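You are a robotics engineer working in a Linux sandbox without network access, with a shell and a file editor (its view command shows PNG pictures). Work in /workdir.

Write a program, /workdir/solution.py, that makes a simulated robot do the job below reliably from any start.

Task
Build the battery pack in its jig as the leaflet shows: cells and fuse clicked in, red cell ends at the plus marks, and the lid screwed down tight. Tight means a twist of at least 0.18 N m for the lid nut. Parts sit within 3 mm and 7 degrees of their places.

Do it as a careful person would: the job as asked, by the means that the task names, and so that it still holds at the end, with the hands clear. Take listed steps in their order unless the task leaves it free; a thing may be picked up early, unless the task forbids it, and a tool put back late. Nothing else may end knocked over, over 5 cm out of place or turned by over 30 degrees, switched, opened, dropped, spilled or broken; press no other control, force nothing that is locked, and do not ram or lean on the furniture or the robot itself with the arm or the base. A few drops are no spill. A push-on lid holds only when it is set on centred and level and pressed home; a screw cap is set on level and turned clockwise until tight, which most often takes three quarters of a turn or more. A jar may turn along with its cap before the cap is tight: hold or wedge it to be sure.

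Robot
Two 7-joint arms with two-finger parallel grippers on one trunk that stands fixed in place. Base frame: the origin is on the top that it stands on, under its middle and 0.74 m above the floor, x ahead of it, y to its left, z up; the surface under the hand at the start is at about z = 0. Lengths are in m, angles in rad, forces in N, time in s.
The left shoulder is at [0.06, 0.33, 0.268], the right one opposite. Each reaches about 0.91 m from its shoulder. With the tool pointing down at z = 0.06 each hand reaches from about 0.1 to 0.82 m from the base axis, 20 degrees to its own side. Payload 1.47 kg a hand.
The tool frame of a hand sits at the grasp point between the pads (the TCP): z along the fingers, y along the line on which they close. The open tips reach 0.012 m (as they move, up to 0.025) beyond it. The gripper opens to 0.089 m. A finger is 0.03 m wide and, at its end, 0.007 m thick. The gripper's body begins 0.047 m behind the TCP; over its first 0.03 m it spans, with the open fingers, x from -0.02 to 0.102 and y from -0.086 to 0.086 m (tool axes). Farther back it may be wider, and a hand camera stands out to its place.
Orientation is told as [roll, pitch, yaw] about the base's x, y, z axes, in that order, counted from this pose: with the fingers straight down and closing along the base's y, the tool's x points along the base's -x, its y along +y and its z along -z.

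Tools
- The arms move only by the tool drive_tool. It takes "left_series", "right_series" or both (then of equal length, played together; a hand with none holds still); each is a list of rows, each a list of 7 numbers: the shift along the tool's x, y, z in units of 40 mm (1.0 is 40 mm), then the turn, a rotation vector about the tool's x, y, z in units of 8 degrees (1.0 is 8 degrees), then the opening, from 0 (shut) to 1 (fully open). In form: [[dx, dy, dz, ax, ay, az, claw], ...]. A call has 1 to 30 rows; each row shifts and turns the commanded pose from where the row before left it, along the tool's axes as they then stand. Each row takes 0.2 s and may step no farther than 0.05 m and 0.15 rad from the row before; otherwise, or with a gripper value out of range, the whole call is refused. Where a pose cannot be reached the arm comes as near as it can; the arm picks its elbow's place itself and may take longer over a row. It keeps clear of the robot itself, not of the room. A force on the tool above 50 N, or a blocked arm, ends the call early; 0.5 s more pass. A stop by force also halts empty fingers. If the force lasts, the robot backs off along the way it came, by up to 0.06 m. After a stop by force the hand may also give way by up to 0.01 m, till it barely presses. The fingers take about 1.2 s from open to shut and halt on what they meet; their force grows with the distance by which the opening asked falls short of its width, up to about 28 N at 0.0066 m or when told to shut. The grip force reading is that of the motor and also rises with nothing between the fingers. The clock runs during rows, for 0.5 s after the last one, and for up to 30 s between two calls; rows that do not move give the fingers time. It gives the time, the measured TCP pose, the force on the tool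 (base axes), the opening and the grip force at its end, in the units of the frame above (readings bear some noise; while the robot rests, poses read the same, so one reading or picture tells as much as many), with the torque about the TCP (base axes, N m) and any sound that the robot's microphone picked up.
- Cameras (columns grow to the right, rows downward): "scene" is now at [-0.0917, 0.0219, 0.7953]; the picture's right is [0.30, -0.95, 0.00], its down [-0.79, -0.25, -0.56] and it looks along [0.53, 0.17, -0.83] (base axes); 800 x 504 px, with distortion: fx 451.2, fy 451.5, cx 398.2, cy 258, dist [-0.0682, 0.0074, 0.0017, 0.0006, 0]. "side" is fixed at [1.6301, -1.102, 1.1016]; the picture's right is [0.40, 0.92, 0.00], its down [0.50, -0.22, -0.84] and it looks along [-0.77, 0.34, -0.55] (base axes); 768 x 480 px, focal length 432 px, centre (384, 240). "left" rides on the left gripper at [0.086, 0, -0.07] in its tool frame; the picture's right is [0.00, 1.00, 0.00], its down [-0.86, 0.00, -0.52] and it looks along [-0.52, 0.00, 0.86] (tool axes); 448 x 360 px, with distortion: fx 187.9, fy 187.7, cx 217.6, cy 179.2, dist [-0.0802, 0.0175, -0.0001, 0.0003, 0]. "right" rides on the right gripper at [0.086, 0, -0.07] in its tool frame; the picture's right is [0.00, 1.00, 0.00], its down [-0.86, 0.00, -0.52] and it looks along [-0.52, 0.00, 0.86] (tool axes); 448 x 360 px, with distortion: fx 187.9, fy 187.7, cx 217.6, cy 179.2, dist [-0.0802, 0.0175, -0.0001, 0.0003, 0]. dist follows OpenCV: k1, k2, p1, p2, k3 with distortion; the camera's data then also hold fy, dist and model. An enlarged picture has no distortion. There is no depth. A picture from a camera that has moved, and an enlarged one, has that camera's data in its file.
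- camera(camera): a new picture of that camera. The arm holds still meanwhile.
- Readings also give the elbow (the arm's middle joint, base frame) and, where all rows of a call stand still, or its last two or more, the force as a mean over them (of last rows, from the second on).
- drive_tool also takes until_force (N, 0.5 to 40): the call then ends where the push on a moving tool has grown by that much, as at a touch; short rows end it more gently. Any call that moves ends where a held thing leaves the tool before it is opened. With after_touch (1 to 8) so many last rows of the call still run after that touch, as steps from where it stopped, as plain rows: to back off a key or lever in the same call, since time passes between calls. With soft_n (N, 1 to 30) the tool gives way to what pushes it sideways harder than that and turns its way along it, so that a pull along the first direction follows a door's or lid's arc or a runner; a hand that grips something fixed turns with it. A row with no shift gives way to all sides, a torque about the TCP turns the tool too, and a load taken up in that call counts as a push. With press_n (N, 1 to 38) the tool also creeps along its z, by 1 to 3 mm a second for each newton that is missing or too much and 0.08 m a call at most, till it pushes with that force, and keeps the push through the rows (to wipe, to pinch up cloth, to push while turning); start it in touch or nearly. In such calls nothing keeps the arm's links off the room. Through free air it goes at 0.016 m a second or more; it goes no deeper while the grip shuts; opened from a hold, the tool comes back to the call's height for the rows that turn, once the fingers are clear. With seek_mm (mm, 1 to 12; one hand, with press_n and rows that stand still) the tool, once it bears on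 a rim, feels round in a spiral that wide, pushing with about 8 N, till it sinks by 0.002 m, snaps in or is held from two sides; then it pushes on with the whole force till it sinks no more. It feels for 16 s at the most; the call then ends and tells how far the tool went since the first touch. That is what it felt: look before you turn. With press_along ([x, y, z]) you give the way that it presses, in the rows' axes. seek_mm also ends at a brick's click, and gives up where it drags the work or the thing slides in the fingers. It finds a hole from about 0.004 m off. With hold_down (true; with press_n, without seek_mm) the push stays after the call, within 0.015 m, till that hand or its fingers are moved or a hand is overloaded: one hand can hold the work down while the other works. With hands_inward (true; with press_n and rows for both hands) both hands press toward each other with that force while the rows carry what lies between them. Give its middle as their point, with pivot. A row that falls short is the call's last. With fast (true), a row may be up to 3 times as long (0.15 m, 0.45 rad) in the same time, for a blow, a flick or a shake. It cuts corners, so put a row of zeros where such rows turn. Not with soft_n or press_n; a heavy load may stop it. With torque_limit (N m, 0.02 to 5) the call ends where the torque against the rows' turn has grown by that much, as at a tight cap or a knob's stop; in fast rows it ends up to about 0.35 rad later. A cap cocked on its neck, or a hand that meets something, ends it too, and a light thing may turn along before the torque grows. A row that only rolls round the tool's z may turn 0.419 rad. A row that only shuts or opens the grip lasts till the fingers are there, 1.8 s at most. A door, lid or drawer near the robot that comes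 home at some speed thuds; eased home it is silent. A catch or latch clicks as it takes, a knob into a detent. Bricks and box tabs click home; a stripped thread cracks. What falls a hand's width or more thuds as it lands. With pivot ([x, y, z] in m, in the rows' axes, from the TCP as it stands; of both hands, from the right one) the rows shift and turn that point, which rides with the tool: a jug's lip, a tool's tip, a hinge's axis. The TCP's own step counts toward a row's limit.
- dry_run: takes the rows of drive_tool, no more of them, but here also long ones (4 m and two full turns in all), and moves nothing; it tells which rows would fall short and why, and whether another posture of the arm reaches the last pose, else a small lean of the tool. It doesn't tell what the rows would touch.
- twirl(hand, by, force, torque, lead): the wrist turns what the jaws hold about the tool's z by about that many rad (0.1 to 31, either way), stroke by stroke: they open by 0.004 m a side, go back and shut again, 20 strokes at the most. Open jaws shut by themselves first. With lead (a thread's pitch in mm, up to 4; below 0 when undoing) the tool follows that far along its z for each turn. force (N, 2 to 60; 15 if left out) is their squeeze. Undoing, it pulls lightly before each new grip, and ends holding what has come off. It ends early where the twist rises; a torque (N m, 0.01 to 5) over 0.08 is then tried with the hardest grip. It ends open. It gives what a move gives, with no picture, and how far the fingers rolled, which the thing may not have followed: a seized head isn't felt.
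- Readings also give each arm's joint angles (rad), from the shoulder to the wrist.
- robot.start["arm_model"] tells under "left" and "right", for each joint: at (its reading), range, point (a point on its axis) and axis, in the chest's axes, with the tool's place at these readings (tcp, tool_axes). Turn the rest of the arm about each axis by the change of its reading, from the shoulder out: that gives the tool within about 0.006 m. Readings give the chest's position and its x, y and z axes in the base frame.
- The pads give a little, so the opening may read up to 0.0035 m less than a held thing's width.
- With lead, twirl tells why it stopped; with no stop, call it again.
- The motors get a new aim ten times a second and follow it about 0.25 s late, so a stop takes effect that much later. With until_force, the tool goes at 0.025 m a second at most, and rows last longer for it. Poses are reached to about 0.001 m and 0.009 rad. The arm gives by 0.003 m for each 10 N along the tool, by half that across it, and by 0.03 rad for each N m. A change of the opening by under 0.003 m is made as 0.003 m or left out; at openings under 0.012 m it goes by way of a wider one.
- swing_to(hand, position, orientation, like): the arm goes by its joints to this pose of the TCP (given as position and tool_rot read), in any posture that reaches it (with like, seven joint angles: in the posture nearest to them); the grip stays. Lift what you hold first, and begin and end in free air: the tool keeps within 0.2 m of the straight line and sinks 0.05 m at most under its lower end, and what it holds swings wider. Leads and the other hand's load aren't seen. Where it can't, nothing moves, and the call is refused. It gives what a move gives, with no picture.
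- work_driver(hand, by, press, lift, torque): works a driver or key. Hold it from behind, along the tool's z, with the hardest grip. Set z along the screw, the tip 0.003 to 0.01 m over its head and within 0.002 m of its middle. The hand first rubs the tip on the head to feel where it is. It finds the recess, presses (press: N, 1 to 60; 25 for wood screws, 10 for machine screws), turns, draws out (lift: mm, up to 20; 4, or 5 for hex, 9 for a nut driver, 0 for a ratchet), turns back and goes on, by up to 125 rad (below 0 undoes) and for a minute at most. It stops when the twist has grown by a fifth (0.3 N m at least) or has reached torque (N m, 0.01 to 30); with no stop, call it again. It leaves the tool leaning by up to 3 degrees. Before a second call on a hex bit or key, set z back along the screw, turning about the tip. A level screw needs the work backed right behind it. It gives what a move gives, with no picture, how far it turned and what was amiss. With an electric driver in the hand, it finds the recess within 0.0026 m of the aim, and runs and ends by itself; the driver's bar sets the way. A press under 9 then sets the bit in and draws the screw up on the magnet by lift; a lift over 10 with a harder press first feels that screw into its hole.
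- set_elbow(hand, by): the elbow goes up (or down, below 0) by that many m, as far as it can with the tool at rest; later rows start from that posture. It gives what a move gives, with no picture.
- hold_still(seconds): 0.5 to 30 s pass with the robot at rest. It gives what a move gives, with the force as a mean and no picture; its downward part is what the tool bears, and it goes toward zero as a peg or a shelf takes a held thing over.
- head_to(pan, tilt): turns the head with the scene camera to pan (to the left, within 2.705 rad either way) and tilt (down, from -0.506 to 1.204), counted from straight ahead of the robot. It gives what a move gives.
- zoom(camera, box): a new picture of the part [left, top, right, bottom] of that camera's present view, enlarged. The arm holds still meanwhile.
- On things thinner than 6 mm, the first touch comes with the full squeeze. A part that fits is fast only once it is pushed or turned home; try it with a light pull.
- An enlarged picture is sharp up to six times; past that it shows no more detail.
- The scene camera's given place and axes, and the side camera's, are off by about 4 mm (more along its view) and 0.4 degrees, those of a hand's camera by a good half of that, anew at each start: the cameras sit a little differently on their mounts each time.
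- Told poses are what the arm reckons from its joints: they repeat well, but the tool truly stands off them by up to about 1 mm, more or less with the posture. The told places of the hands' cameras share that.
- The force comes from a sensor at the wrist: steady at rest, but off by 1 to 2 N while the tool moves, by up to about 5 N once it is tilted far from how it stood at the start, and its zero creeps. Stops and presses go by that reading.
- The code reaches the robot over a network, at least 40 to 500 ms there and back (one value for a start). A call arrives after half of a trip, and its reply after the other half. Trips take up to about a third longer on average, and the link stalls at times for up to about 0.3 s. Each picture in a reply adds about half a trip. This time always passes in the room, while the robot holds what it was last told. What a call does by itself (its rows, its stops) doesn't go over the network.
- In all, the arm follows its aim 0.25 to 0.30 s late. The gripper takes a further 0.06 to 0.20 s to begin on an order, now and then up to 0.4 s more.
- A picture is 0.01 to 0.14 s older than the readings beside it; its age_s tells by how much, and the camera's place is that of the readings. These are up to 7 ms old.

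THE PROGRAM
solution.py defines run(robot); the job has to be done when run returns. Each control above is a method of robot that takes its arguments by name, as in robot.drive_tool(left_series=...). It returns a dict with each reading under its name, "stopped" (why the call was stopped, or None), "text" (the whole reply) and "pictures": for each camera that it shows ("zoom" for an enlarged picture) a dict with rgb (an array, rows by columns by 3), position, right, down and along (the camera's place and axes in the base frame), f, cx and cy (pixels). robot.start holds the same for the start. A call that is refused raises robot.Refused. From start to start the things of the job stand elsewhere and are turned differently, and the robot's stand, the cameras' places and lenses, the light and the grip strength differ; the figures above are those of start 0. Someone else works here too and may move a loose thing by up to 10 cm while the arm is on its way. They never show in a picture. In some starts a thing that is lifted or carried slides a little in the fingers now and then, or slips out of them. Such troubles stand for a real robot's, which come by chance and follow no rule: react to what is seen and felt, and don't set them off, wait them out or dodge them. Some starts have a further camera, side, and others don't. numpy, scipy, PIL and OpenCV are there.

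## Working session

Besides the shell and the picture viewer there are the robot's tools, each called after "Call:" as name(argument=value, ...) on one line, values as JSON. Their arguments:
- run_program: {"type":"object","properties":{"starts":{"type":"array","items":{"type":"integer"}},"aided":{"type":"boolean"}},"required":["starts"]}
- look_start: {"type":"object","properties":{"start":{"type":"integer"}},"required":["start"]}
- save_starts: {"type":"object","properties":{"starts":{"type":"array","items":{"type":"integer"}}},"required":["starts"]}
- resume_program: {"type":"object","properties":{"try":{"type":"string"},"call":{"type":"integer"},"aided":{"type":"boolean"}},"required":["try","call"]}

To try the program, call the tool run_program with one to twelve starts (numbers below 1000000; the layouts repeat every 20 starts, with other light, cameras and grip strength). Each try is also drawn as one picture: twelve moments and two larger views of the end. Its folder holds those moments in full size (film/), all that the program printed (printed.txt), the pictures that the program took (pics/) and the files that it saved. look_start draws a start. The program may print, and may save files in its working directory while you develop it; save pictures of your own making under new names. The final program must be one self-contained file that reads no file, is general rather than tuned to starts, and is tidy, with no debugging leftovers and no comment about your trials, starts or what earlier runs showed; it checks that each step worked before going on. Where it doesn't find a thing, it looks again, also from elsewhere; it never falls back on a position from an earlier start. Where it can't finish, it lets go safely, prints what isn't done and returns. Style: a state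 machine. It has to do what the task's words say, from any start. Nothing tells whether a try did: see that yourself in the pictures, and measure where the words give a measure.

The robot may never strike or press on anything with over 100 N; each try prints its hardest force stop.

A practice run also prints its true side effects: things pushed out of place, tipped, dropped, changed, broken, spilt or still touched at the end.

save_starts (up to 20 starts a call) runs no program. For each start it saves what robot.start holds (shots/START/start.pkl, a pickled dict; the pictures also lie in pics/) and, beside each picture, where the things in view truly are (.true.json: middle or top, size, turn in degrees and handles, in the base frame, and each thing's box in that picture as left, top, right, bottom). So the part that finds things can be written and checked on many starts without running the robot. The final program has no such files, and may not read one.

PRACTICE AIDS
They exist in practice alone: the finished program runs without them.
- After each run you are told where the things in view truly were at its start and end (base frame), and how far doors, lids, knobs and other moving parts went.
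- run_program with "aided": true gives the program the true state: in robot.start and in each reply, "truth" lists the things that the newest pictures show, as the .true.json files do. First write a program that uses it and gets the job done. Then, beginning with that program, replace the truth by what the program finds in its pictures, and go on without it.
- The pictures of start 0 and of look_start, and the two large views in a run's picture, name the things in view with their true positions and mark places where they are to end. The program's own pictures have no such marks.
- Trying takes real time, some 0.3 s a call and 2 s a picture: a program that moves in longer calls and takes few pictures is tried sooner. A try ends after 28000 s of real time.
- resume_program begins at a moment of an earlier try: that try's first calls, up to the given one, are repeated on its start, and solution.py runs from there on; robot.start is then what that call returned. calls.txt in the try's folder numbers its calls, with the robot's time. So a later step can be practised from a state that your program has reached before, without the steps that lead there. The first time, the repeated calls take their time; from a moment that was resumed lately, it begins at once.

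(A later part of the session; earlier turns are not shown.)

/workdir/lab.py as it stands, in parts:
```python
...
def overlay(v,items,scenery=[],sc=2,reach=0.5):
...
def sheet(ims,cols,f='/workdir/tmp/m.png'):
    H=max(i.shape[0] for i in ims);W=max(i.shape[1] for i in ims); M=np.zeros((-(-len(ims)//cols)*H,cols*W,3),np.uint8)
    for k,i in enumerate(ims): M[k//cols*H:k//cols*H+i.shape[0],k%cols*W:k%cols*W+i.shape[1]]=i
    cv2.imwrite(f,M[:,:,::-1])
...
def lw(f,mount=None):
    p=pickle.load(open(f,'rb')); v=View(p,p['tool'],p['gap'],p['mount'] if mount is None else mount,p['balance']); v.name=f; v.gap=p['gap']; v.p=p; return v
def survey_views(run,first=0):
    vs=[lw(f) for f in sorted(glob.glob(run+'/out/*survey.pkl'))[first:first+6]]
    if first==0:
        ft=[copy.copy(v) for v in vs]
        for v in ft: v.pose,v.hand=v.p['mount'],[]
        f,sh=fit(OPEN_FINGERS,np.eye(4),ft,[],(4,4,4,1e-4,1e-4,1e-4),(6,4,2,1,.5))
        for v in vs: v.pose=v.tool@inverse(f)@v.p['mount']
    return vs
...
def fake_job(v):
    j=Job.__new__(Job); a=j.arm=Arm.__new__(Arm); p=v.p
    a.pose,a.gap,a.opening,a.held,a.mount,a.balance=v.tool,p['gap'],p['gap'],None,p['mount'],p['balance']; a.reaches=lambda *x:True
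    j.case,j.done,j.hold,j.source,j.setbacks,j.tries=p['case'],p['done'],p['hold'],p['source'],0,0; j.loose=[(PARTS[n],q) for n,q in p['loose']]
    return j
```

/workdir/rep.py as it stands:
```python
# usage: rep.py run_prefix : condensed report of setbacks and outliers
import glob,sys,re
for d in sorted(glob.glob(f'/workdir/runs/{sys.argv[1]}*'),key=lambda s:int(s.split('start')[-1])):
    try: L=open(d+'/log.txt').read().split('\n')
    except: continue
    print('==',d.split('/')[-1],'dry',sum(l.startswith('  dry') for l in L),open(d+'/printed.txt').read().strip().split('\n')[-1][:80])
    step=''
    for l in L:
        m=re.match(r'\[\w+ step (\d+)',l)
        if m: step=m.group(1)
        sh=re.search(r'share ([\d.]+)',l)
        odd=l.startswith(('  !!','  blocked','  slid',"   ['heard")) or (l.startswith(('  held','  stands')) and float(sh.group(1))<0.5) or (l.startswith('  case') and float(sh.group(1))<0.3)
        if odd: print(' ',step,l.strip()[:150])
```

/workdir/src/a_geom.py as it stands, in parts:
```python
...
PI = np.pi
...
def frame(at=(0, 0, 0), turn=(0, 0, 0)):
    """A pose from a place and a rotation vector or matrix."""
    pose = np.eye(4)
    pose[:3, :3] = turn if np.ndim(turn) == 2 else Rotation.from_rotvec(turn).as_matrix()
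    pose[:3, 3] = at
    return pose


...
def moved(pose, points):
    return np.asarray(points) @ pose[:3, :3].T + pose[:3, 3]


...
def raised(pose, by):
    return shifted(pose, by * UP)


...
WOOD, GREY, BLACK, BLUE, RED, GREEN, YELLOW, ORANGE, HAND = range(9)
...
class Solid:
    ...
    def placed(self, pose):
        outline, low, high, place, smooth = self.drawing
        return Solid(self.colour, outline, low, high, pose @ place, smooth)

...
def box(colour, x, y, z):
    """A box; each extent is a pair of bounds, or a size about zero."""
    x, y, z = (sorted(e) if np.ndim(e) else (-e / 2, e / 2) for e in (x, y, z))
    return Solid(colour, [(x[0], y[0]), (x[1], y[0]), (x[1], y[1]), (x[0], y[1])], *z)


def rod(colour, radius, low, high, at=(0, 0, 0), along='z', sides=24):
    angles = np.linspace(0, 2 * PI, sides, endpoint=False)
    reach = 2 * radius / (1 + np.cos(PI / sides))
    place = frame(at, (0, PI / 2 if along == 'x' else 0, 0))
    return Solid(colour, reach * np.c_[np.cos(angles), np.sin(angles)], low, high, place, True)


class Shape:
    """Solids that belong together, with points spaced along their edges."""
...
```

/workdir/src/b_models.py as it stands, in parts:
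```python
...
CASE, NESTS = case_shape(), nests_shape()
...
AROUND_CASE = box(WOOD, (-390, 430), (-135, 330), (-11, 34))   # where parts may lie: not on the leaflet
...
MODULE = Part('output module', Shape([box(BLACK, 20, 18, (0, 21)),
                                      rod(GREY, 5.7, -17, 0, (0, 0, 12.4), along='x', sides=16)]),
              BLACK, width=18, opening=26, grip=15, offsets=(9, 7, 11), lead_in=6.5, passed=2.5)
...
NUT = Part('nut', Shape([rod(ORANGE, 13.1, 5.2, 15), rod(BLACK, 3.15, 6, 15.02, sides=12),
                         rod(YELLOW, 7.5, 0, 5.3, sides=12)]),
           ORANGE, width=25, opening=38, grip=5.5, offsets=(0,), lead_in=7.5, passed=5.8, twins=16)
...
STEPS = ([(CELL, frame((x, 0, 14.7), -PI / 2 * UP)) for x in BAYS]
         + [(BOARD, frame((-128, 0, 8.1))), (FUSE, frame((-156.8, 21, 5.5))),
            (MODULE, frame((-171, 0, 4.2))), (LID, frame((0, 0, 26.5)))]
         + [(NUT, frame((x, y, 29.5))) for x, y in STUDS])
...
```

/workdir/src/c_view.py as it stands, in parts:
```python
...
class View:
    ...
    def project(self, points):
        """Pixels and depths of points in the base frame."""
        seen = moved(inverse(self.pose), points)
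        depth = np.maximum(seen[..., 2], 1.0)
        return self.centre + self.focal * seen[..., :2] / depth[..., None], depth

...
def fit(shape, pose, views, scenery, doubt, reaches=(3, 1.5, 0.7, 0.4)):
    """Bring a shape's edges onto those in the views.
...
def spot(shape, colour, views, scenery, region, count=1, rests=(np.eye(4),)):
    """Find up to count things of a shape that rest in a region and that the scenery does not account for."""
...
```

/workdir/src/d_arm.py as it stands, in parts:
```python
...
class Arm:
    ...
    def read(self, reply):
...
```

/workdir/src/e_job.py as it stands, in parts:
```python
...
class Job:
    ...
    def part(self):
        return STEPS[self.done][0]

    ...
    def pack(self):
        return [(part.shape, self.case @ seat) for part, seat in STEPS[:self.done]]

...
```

View /workdir/tmp/m.png

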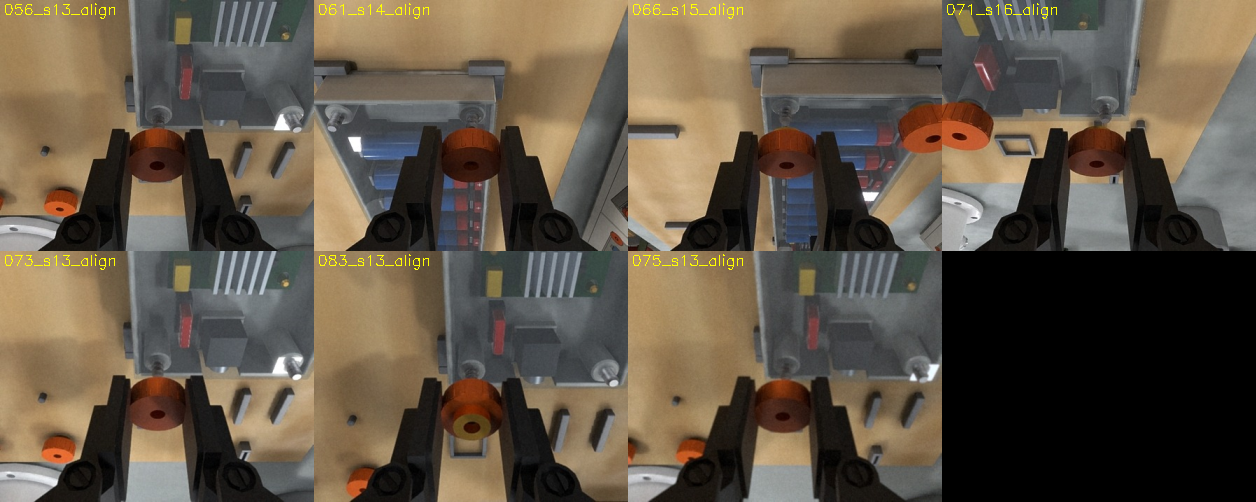

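```bash
cd /workdir && cat > t23.py <<'E'
from lab import *
CLOSED=Shape([box(GREY,372,92,(0,29.5))],3)
ims=[]
for f in sorted(glob.glob('runs/02[12]_start*/out/*s1[3-6]_*.pkl')):
    if not any(k in f for k in('align','tighten','verify')): continue
    v=lw(f); j=fake_job(v); p=v.p
    oth=[(NUT.shape,v.tool@p['hold'] if 'align' in f else raised(j.seat,4*('tighten' in f)))]
    a,sa=fit(CASE,j.case,[v],j.pack()+oth,(2,2,2,1e-4,1e-4,.004),(4,2,1,.5))
    b,sb=fit(CLOSED,j.case,[v],j.pack()+oth,(2,2,.5,1e-4,1e-4,.004),(4,2,1,.5))
    s=STEPS[j.done][1]
    n=''
    if 'align' not in f:
        q,sq=fit(NUT.shape,oth[0][1],[v],[],(3,3,3,.01,.01,.02),(4,2,1,.5)); n=f'{q[:3,3].round(1)} {sq:.2f}'
    print(f[5:15],f.split('/')[-1][:15].ljust(15),(a@s)[:3,3].round(1),round(sa,2),(b@s)[:3,3].round(1),round(sb,2),n)
    if 'start1' in f and 'align' in f: ims.append(overlay(v,[(CLOSED,b)],j.pack()+oth,sc=1.4))
sheet(ims,2)
E
python3 t23.py
```

```text
021_start7 003_s13_align.p [301.9 183.4  37.4] 0.63 [304.4 182.7  37.5] 0.68 
021_start7 004_s13_tighten [301.9 183.7  38.2] 0.62 [303.5 183.1  37.4] 0.74 [301.  183.5  41.1] 0.79
021_start7 005_s13_verify. [301.9 184.4  38.7] 0.62 [303.8 184.   38.1] 0.7 [300.9 184.2  37.4] 0.76
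021_start7 008_s14_align.p [652.8 115.1  38.5] 0.49 [652.3 115.6  37.7] 0.67 
021_start7 009_s14_tighten [652.6 114.7  38.9] 0.46 [652.3 115.3  38.4] 0.58 [653.2 115.   42.6] 0.77
021_start7 010_s14_verify. [651.8 115.8  37.1] 0.46 [652.6 116.6  38.9] 0.61 [652.7 116.2  36.3] 0.83
021_start7 013_s15_align.p [652.8 184.3  38.6] 0.36 [651.6 183.9  37.1] 0.66 
021_start7 014_s15_tighten [653.1 184.2  38.9] 0.45 [652.6 183.8  38.4] 0.76 [653.6 184.   42.7] 0.82
021_start7 015_s15_verify. [652.3 184.6  37.4] 0.46 [652.9 184.   38.9] 0.58 [652.8 184.4  36.9] 0.85
021_start7 018_s16_align.p [301.6 116.4  38.3] 0.44 [301.7 116.9  37.4] 0.66 
021_start7 019_s16_tighten [301.9 116.5  37.1] 0.46 [301.8 117.2  38.3] 0.7 [302.  116.8  41.3] 0.98
021_start7 020_s16_verify. [301.2 116.   37.9] 0.69 [302.7 116.5  37. ] 0.73 [300.7 116.2  37.6] 0.83
022_start1 056_s13_align.p [302.5 183.5  38.6] 0.51 [305.3 182.9  38.3] 0.51 
022_start1 057_s13_tighten [302.9 183.7  39.1] 0.65 [305.2 183.2  38.5] 0.59 [301.9 183.7  42.1] 0.72
022_start1 058_s13_verify. [302.  184.6  38.4] 0.76 [304.6 183.9  39. ] 0.74 [301.3 184.4  37.9] 0.84
022_start1 061_s14_align.p [651.9 115.9  37.9] 0.43 [652.1 116.1  38.5] 0.53 
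022_start1 062_s14_tighten [652.2 116.1  38.2] 0.43 [650.9 115.   36. ] 0.55 [653.1 115.8  42.3] 0.84
022_start1 063_s14_verify. [652.5 115.9  38.7] 0.41 [652.1 115.5  38.1] 0.53 [652.8 115.9  37.9] 0.81
022_start1 066_s15_align.p [652.1 184.1  38.7] 0.34 [652.1 183.3  38.8] 0.76 
022_start1 067_s15_tighten [651.7 184.5  38.5] 0.44 [651.2 183.9  38.6] 0.69 [652.8 184.3  42.7] 0.77
022_start1 068_s15_verify. [652.4 184.1  38.5] 0.39 [652.1 183.6  38.5] 0.52 [652.4 184.   37.9] 0.82
022_start1 071_s16_align.p [301.7 115.9  38.8] 0.46 [300.9 116.9  38.4] 0.35 
022_start1 072_s16_tighten [301.8 115.8  38.7] 0.6 [305.  116.5  38.5] 0.58 [301.  116.   42.4] 0.74
022_start1 073_s16_verify. [301.1 116.1  38.8] 0.72 [303.3 116.7  38.6] 0.64 [300.3 116.4  37.9] 0.81
022_start2 075_s13_align.p [302.9 183.1  38. ] 0.53 [306.  182.3  38.1] 0.59 
022_start6 073_s13_align.p [303.2 183.7  39.3] 0.5 [305.2 183.1  38.1] 0.57 
022_start6 074_s13_tighten [302.8 183.4  39.1] 0.43 [305.6 182.8  39.1] 0.55 [300.3 181.7  44.4] 0.09
022_start6 083_s13_align.p [302.9 183.5  38.8] 0.54 [305.5 182.8  38.9] 0.68 
022_start6 084_s13_align.p [302.3 183.5  38.7] 0.58 [304.9 183.   38.6] 0.72 
022_start6 085_s13_tighten [302.3 183.5  39. ] 0.61 [304.3 183.   38.6] 0.71 [301.6 183.   33.2] 0.84
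022_start6 094_s13_align.p [302.3 183.8  38.5] 0.61 [304.7 183.3  38.3] 0.65 
022_start6 095_s13_align.p [302.  183.6  38.4] 0.61 [304.7 183.1  38.3] 0.68 
022_start6 096_s13_align.p [302.1 183.7  38.4] 0.62 [304.6 183.2  38.2] 0.72 
022_start6 097_s13_tighten [302.2 183.7  38.6] 0.54 [304.2 183.1  38.3] 0.69 [301.1 183.1  33.2] 0.82
```

View /workdir/tmp/m.png

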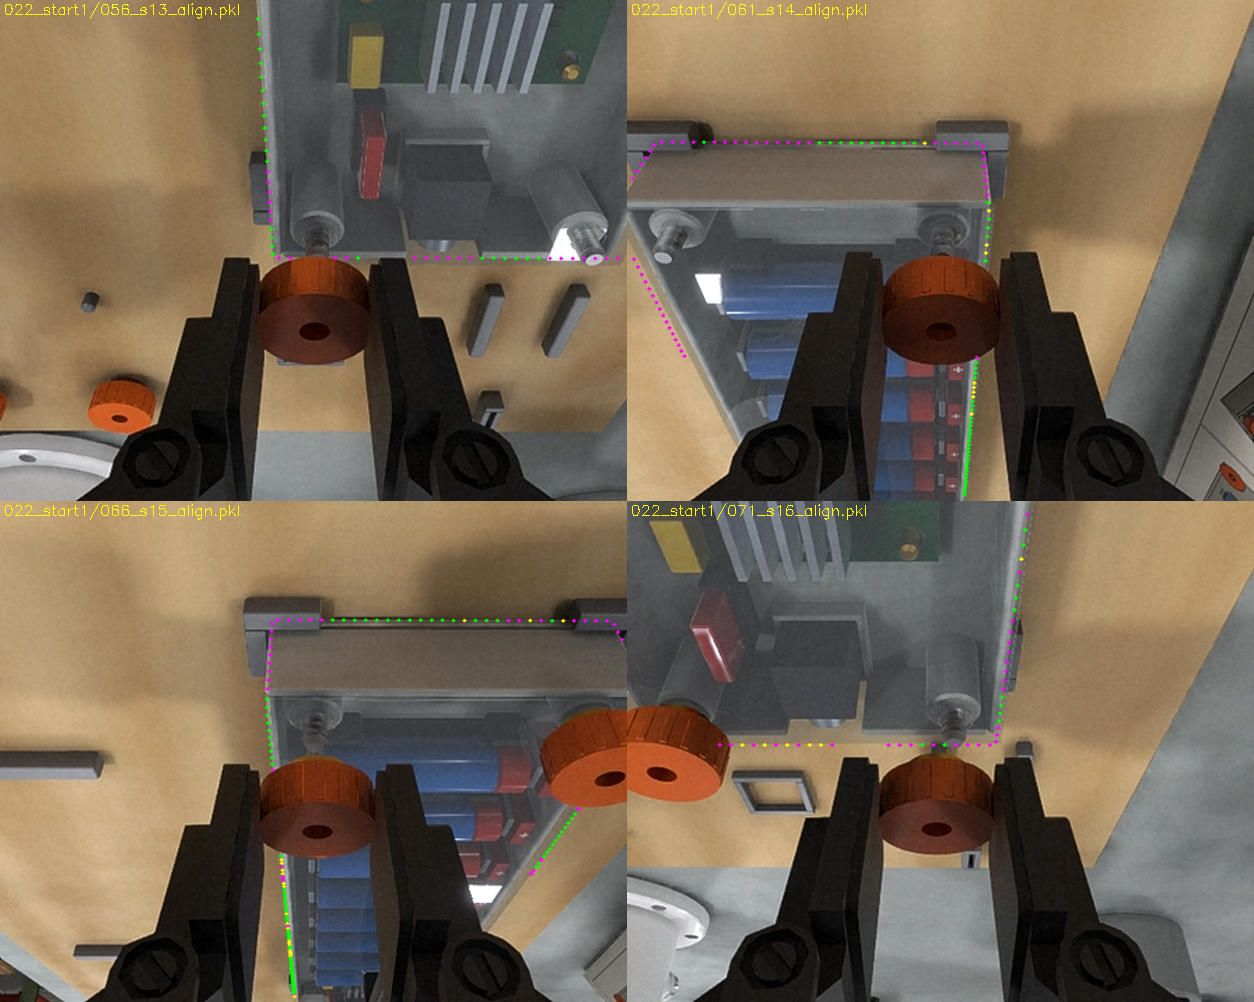

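```bash
cd /workdir && cat > t23.py <<'E'
from lab import *
PACK=Shape(CASE.solids+[s.placed(seat) for part,seat in STEPS[:11] for s in part.shape.solids],3)
INNER=Shape([s.placed(seat) for part,seat in STEPS[:11] for s in part.shape.solids],2)
ims=[]
for f in sorted(glob.glob('runs/02[12]_start*/out/*s1[3-6]_*.pkl')):
    if not any(k in f for k in('align','tighten')): continue
    v=lw(f); j=fake_job(v); p=v.p
    oth=[(NUT.shape,v.tool@p['hold'] if 'align' in f else raised(j.seat,4*('tighten' in f)))]
    s=STEPS[j.done][1]; o=''
    for sh,sc,dz in((CASE,j.pack(),2),(PACK,j.pack()[11:],2),(PACK,j.pack()[11:],.5),(INNER,[(CASE,j.case)]+j.pack()[11:],.5)):
        b,sb=fit(sh,j.case,[v],sc+oth,(2,2,dz,1e-4,1e-4,.004),(4,2,1,.5)); o+=f'{(b@s)[:3,3].round(1)} {sb:.2f} '
        if sh is PACK and dz==2 and 'start1' in f and 'align' in f: ims.append(overlay(v,[(PACK,b)],sc+oth,sc=1.4))
    n=''
    if 'align' not in f:
        q,sq=fit(NUT.shape,oth[0][1],[v],[],(3,3,3,.01,.01,.02),(4,2,1,.5)); n=f'{q[:3,3].round(1)} {sq:.2f}'
    print(f[14:15],f.split('/')[-1][4:11],o,n)
sheet(ims,2)
E
python3 t23.py
```

```text
7 s13_ali [301.9 183.4  37.4] 0.63 [302.2 183.   37.5] 0.57 [302.3 183.   37.7] 0.58 [302.2 182.8  37.1] 0.72  
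7 s13_tig [301.9 183.7  38.2] 0.62 [301.9 183.9  37.7] 0.55 [301.8 183.9  37.5] 0.58 [301.9 184.   37.5] 0.57  [301.  183.5  41.1] 0.79
7 s14_ali [652.8 115.1  38.5] 0.49 [652.7 115.6  37.9] 0.46 [652.7 115.4  38.1] 0.46 [653.2 115.5  38.3] 0.56  
7 s14_tig [652.6 114.7  38.9] 0.46 [652.5 115.2  38.3] 0.40 [652.6 115.2  38.4] 0.40 [653.4 115.3  38.7] 0.66  [653.2 115.   42.6] 0.77
7 s15_ali [652.8 184.3  38.6] 0.36 [652.4 184.4  38.2] 0.38 [652.2 184.5  38. ] 0.38 [652.5 184.   37.7] 0.46  
7 s15_tig [653.1 184.2  38.9] 0.45 [653.4 184.1  38.8] 0.44 [653.4 184.1  38.8] 0.44 [653.7 184.5  38.9] 0.55  [653.6 184.   42.7] 0.82
7 s16_ali [301.6 116.4  38.3] 0.44 [301.7 116.3  36.9] 0.33 [301.6 116.3  37.2] 0.36 [301.7 114.6  37. ] 0.37  
7 s16_tig [301.9 116.5  37.1] 0.46 [301.9 116.5  37.1] 0.36 [301.8 116.6  37.5] 0.34 [302.5 114.7  38.2] 0.40  [302.  116.8  41.3] 0.98
1 s13_ali [302.5 183.5  38.6] 0.51 [303.1 183.5  39.1] 0.47 [303.  183.5  39. ] 0.46 [302.5 182.9  37.9] 0.58  
1 s13_tig [302.9 183.7  39.1] 0.65 [303.1 183.5  38.7] 0.56 [303.1 183.4  38.6] 0.57 [302.8 183.2  38.1] 0.60  [301.9 183.7  42.1] 0.72
1 s14_ali [651.9 115.9  37.9] 0.43 [651.9 115.8  37.9] 0.42 [652.1 115.6  38.1] 0.46 [653.  115.4  38.5] 0.63  
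1 s14_tig [652.2 116.1  38.2] 0.43 [652.1 116.2  37.9] 0.47 [652.1 116.2  37.9] 0.46 [652.8 116.3  38.2] 0.54  [653.1 115.8  42.3] 0.84
1 s15_ali [652.1 184.1  38.7] 0.34 [652.2 184.1  38.7] 0.37 [652.2 184.1  38.7] 0.38 [653.9 185.1  39.6] 0.45  
1 s15_tig [651.7 184.5  38.5] 0.44 [652.9 184.6  38.6] 0.46 [653.  184.7  38.6] 0.45 [653.1 185.1  39. ] 0.56  [652.8 184.3  42.7] 0.77
1 s16_ali [301.7 115.9  38.8] 0.46 [301.  116.   38.2] 0.49 [301.1 116.   38.3] 0.51 [301.2 116.4  38.2] 0.44  
1 s16_tig [301.8 115.8  38.7] 0.60 [302.  115.9  38.7] 0.48 [302.  115.9  38.8] 0.49 [301.9 115.9  38.7] 0.52  [301.  116.   42.4] 0.74
2 s13_ali [302.9 183.1  38. ] 0.53 [302.6 183.   37.6] 0.55 [302.8 183.1  37.9] 0.51 [302.5 182.9  37.4] 0.54  
6 s13_ali [303.2 183.7  39.3] 0.50 [303.1 183.4  39.3] 0.44 [302.8 183.1  38.7] 0.47 [302.3 182.9  37.8] 0.64  
6 s13_tig [302.8 183.4  39.1] 0.43 [302.6 182.8  38.8] 0.51 [302.7 182.8  39. ] 0.49 [302.6 182.7  38.3] 0.63  [300.3 181.7  44.4] 0.09
6 s13_ali [302.9 183.5  38.8] 0.54 [302.4 182.8  38.3] 0.56 [302.8 183.   39.1] 0.52 [302.5 182.8  38. ] 0.70  
6 s13_ali [302.3 183.5  38.7] 0.58 [302.5 183.   38.5] 0.56 [302.5 182.9  38.5] 0.56 [302.5 182.8  38.1] 0.66  
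6 s13_tig [302.3 183.5  39. ] 0.61 [302.4 183.1  38.5] 0.56 [302.4 183.1  38.6] 0.55 [302.3 183.   38. ] 0.66  [301.6 183.   33.2] 0.84
6 s13_ali [302.3 183.8  38.5] 0.61 [302.5 183.2  38.6] 0.53 [302.4 183.1  38.5] 0.54 [302.5 183.1  37.9] 0.68  
6 s13_ali [302.  183.6  38.4] 0.61 [302.  182.8  38.1] 0.54 [302.  182.8  38.3] 0.55 [302.1 182.8  37.8] 0.73  
6 s13_ali [302.1 183.7  38.4] 0.62 [302.4 183.1  38.6] 0.52 [302.3 183.1  38.4] 0.53 [302.3 183.   37.8] 0.67  
6 s13_tig [302.2 183.7  38.6] 0.54 [302.5 183.   38.6] 0.59 [302.4 183.   38.4] 0.58 [302.3 182.9  38. ] 0.69  [301.1 183.1  33.2] 0.82
```

```bash
cd /workdir && python3 rep.py 022 | grep -E "==|slipped|slid |not where|heard" | cut -c1-150; python3 rep.py 020 | grep -E "==|slipped|slid |not where|heard"| cut -c1-150; cat x_resume.py; tail -5 runs/022_start1/calls.txt; ls runs/022_start1
```

```text
== 022_start1 dry 0 clock 1249.6 calls 631 pictures 74
== 022_start2 dry 0 clock 861.3 calls 666 pictures 88
  7 !! pick Setback('the cell slipped out of the fingers') call 280 [742. 297.  83.]
  12 !! carry Setback('the lid slipped out of the fingers') call 542 [484. 232.  96.]
  13 !! survey Setback('the case is not where it was') call 651 [170. 148. 234.]
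  13 !! survey Setback('the case is not where it was') call 664 [170. 184. 194.]
== 022_start3 dry 0 clock 596.2 calls 356 pictures 53
  5 slid [ -5.3   0.2   8.8 -17.2  -1.8] share 0.47
  5 !! align Setback('the case is not where it was') call 309 [484. 146.  58.]
  5 !! survey Setback('the case is not where it was') call 328 [170. 147. 234.]
  5 !! survey Setback('the case is not where it was') call 341 [170. 185. 194.]
  5 !! survey Setback('the case is not where it was') call 356 [170. 148. 234.]
== 022_start4 dry 0 clock 551.0 calls 271 pictures 45
  1 !! carry Setback('the cell slipped out of the fingers') call 36 [709. 152.  83.]
== 022_start5 dry 20 clock 646.8 calls 436 pictures 59
  5 slid [ 2.300e+00  0.000e+00  6.000e-01 -1.767e+02 -1.000e-01] share 0.44
  7 !! align Setback('the case is not where it was') call 436 [745. 144.  67.]
== 022_start6 dry 0 clock 1182.0 calls 715 pictures 98
  11 !! approach Setback('the output module is not where it was') call 401 [636. 114.  84.]
  11 !! approach Setback('the output module is not where it was') call 422 [630. 117.  82.]
== 020_start7 dry 6 clock 600.2 calls 482 pictures 60
# resume helper: restore what the job knew
import base64
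def BEFORE(job):
    p=pickle.loads(base64.b64decode(KNOWN)); arm=job.arm; names={q.name:q for q,_ in STEPS}
    job.state_name='resume'; arm.meet_camera(); arm.mount,arm.balance=p['mount'],p['balance']; arm.opening=arm.gap
    job.case,job.done,job.hold,job.source=p['case'],p['done']+SKIP,p['hold'],p['source']; job.loose=[(names[n],q) for n,q in p['loose']]
    if HELD: arm.held=job.part; arm.opening=0
    job.prepare=getattr(job,FIRST)
627 1244.6 s swing_to
628 1246.1 s drive_tool
629 1246.3 s zoom
630 1248.5 s drive_tool
631 1249.6 s drive_tool
calls.txt
film
film.png
log.txt
out
pics
printed.txt
solution.py
```

```bash
cd /workdir && python3 - <<'E'
import glob,re,collections
D=collections.defaultdict(list)
for d in sorted(glob.glob('runs/022*')):
    st=''
    for l in open(d+'/log.txt'):
        m=re.match(r'\[(\w+) step (\d+)',l)
        if m: st=m.group(1)
        m=re.match(r'  spot (\d) score ([\d.]+) share ([\d.]+) at \[(.*?)\]',l)
        if m:
            p=[float(x) for x in m.group(4).split()]
            D[st,int(m.group(1)),round(p[0]/60)*60,round(p[1]/60)*60 if m.group(1) in '24' else 0].append((float(m.group(2)),float(m.group(3))))
import numpy as np
for k in sorted(D):
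    a=np.array(D[k]); s=a.sum(1); print(k,len(a),'score %.2f-%.2f share %.2f-%.2f sum %.2f/%.2f/%.2f'%(a[:,0].min(),a[:,0].max(),a[:,1].min(),a[:,1].max(),s.min(),np.median(s),s.max()))
E
cat t14.py
```

```text
('approach', 2, 240, 180) 3 score 0.67-0.72 share 0.63-0.66 sum 1.33/1.33/1.35
('approach', 2, 480, 300) 4 score 0.89-0.93 share 0.69-0.76 sum 1.58/1.67/1.69
('approach', 2, 600, 120) 1 score 0.29-0.29 share 0.00-0.00 sum 0.29/0.29/0.29
('approach', 2, 660, 120) 12 score 0.17-0.37 share 0.09-0.46 sum 0.26/0.55/0.72
('approach', 3, 720, 0) 46 score 0.93-0.99 share 0.43-0.84 sum 1.41/1.58/1.82
('approach', 3, 780, 0) 1 score 0.83-0.83 share 0.61-0.61 sum 1.44/1.44/1.44
('approach', 4, 180, 120) 3 score 0.81-0.95 share 0.88-0.98 sum 1.79/1.83/1.87
('approach', 5, 240, 0) 3 score 0.76-0.77 share 0.59-0.77 sum 1.36/1.43/1.53
('approach', 7, 180, 0) 2 score 0.71-0.71 share 0.75-0.76 sum 1.46/1.46/1.47
('approach', 7, 240, 0) 4 score 0.73-0.75 share 0.76-0.79 sum 1.51/1.52/1.54
('approach', 7, 300, 0) 2 score 0.56-0.58 share 0.68-0.73 sum 1.24/1.28/1.31
('survey', 2, 240, 180) 12 score 0.70-0.80 share 0.31-0.58 sum 1.03/1.13/1.34
('survey', 2, 480, 0) 1 score 0.77-0.77 share 0.10-0.10 sum 0.87/0.87/0.87
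('survey', 2, 480, 60) 2 score 0.77-0.78 share 0.09-0.10 sum 0.87/0.87/0.87
('survey', 2, 480, 300) 15 score 0.63-0.97 share 0.51-0.78 sum 1.14/1.49/1.75
('survey', 2, 660, 120) 2 score 0.70-0.77 share 0.28-0.30 sum 1.00/1.02/1.05
('survey', 2, 780, 60) 2 score 0.71-0.72 share 0.24-0.41 sum 0.95/1.04/1.13
('survey', 2, 780, 120) 1 score 0.70-0.70 share 0.41-0.41 sum 1.11/1.11/1.11
('survey', 2, 780, 240) 3 score 0.58-0.69 share 0.35-0.46 sum 0.94/1.04/1.13
('survey', 3, 480, 0) 8 score 0.17-0.90 share 0.26-0.44 sum 0.43/0.69/1.31
('survey', 3, 720, 0) 94 score 0.24-0.99 share 0.16-0.73 sum 0.41/1.52/1.71
('survey', 3, 780, 0) 2 score 0.87-0.92 share 0.38-0.62 sum 1.25/1.40/1.54
('survey', 4, 180, 120) 12 score 0.87-0.97 share 0.62-0.79 sum 1.56/1.64/1.72
('survey', 4, 480, 120) 2 score 0.84-0.85 share 0.56-0.66 sum 1.40/1.46/1.51
('survey', 4, 480, 180) 10 score 0.79-0.89 share 0.42-0.66 sum 1.21/1.37/1.51
('survey', 4, 720, 60) 10 score 0.15-0.43 share 0.21-0.50 sum 0.39/0.49/0.77
('survey', 4, 720, 120) 2 score 0.22-0.27 share 0.21-0.24 sum 0.43/0.47/0.51
('survey', 4, 780, 60) 3 score 0.44-0.64 share 0.37-0.58 sum 0.96/0.99/1.22
('survey', 5, 240, 0) 10 score 0.53-0.78 share 0.38-0.63 sum 1.06/1.29/1.41
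('survey', 7, 180, 0) 34 score 0.75-0.83 share 0.49-0.80 sum 1.31/1.39/1.59
('survey', 7, 240, 0) 32 score 0.64-0.82 share 0.51-0.78 sum 1.22/1.35/1.57
('survey', 7, 300, 0) 2 score 0.40-0.46 share 0.64-0.67 sum 1.04/1.08/1.13
from lab import *
import lab
for r in sys.argv[1:]:
    vs=survey_views('runs/'+r); print(r); t=time.time()
    c=spot(CASE,RED,vs,[],TABLE)[0]; c=frame(c[:3,3],heading(c)*UP); sc=[(CASE,c),(NESTS,c)]
    lab.note=print
    for p,n in ((CELL,8),(BOARD,1),(NUT,4),(LID,1),(MODULE,1),(FUSE,1)):
        if p is CELL: lab.note=lambda *a:0
        else: lab.note=print
        f=spot(p.shape,p.colour,vs,sc,AROUND_CASE.placed(c),n); sc+=[(p.shape,q) for q in f]
        if p is CELL: print('  cells',len(f),np.array([q[2,3] for q in f]))
    print(time.time()-t)
```

```bash
cd /workdir && cat > t24.py <<'E'
from lab import *
ims=[]
M0=frame((217.1,185.2,8.5))
def crop(v,pose,shape,r=26,S=400):
    c=moved(pose,shape.corners).mean(0); px,d=v.project(c); h=r*v.focal/d; k=S/(2*h)
    A=np.array([[k,0,S/2-k*px[0]],[0,k,S/2-k*px[1]]]); im=cv2.warpAffine(np.clip(255*(v.rgb/255)**0.6,0,255).astype(np.uint8),A,(S,S),flags=cv2.INTER_CUBIC)
    for s in shape.solids:
        for a,b,*_ in s.edges[:(12 if len(s.edges)==12 else None)]:
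            if _[2]: continue
            p,q=(v.project(moved(pose,np.array([a,b])))[0]*k+A[:,2]).round().astype(int); cv2.line(im,tuple(map(int,p)),tuple(map(int,q)),(0,255,0),1)
    return im
fs=sorted(glob.glob('runs/022_start1/out/*s11*.pkl'))+sorted(glob.glob('runs/022_start2/out/*s11*.pkl'))[:3]
for f in fs:
    v=lw(f); j=fake_job(v)
    pose=M0 if 'approach' in f else v.tool@v.p['hold'] if 'align' in f else j.seat
    ims.append(crop(v,pose,MODULE.shape,S=310))
for v in survey_views('runs/022_start6')[3:]+survey_views('runs/022_start1')[4:]: ims.append(crop(v,M0,MODULE.shape,S=310))
sheet(ims,4)
E
python3 t24.py
```

```text
(no output)
```

View /workdir/tmp/m.png

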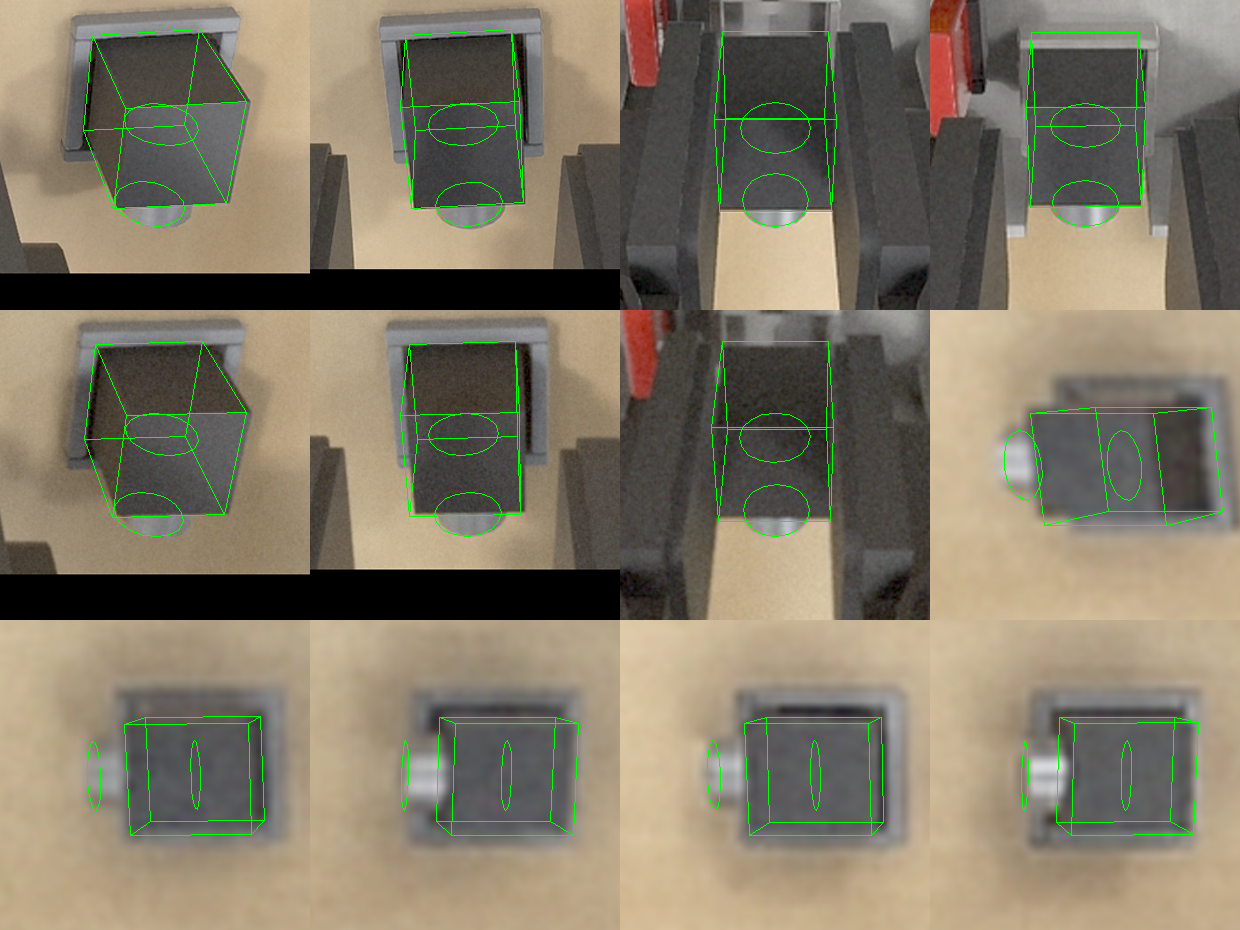

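```bash
cd /workdir && cat > t25.py <<'E'
exec(open('t24.py').read().split("fs=sorted")[0])
def make(d): return [rod(ORANGE,d['R'],d['a'],15),rod(BLACK,3.15,-.02,15.02,sides=12),rod(ORANGE,d['r'],d['b'],6,sides=16),rod(YELLOW,d['q'],0,6,sides=12)]
d=dict(R=13.1,a=5.2,r=8,b=0.3,q=5.5); S=Shape(make(d))
FL=frame((0,0,15),(0,PI,0))
fs=sorted(glob.glob('runs/022_start6/out/08[1-5]_s13*.pkl'))
for f in fs:
    v=lw(f); j=fake_job(v); print(f)
    if 'approach' in f: pose=[q for p,q in j.loose if p is NUT][0] if v.p['source'] is None else frame((300.5,183,33))
    elif 'align' in f: pose=v.tool@v.p['hold']
    else: pose=frame((301.6,183,33))
    if 'approach' in f:
        r=spot(NUT.shape,ORANGE,[lw(g) for g in fs[:2]],[],AROUND_CASE.placed(j.case)); pose=r[0]
    pose,s=fit(S,pose@FL,[v],[],(5,5,5,.1,.1,.01),(5,3,1.5,.7)); print(pose[:3,3],s)
    ims.append(crop(v,pose,S,r=20,S=400))
sheet(ims[:6],3)
E
python3 t25.py
```

```text
runs/022_start6/out/081_s13_approach.pkl
  spot 7 score 0.58 share 0.78 at [326.6 188.5  33.7] [ -0.  -0. -51.]
[326.44 188.6   53.58] 0.5942028985507246
runs/022_start6/out/082_s13_approach.pkl
  spot 7 score 0.58 share 0.78 at [326.6 188.5  33.7] [ -0.  -0. -51.]
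[326.59 188.56  53.64] 0.6906474820143885
runs/022_start6/out/083_s13_align.pkl
[300.95 183.36  71.02] 0.5533980582524272
runs/022_start6/out/084_s13_align.pkl
[302.82 183.32  69.62] 0.5533980582524272
runs/022_start6/out/085_s13_tighten.pkl
[301.49 183.12  53.14] 0.6911764705882353
```

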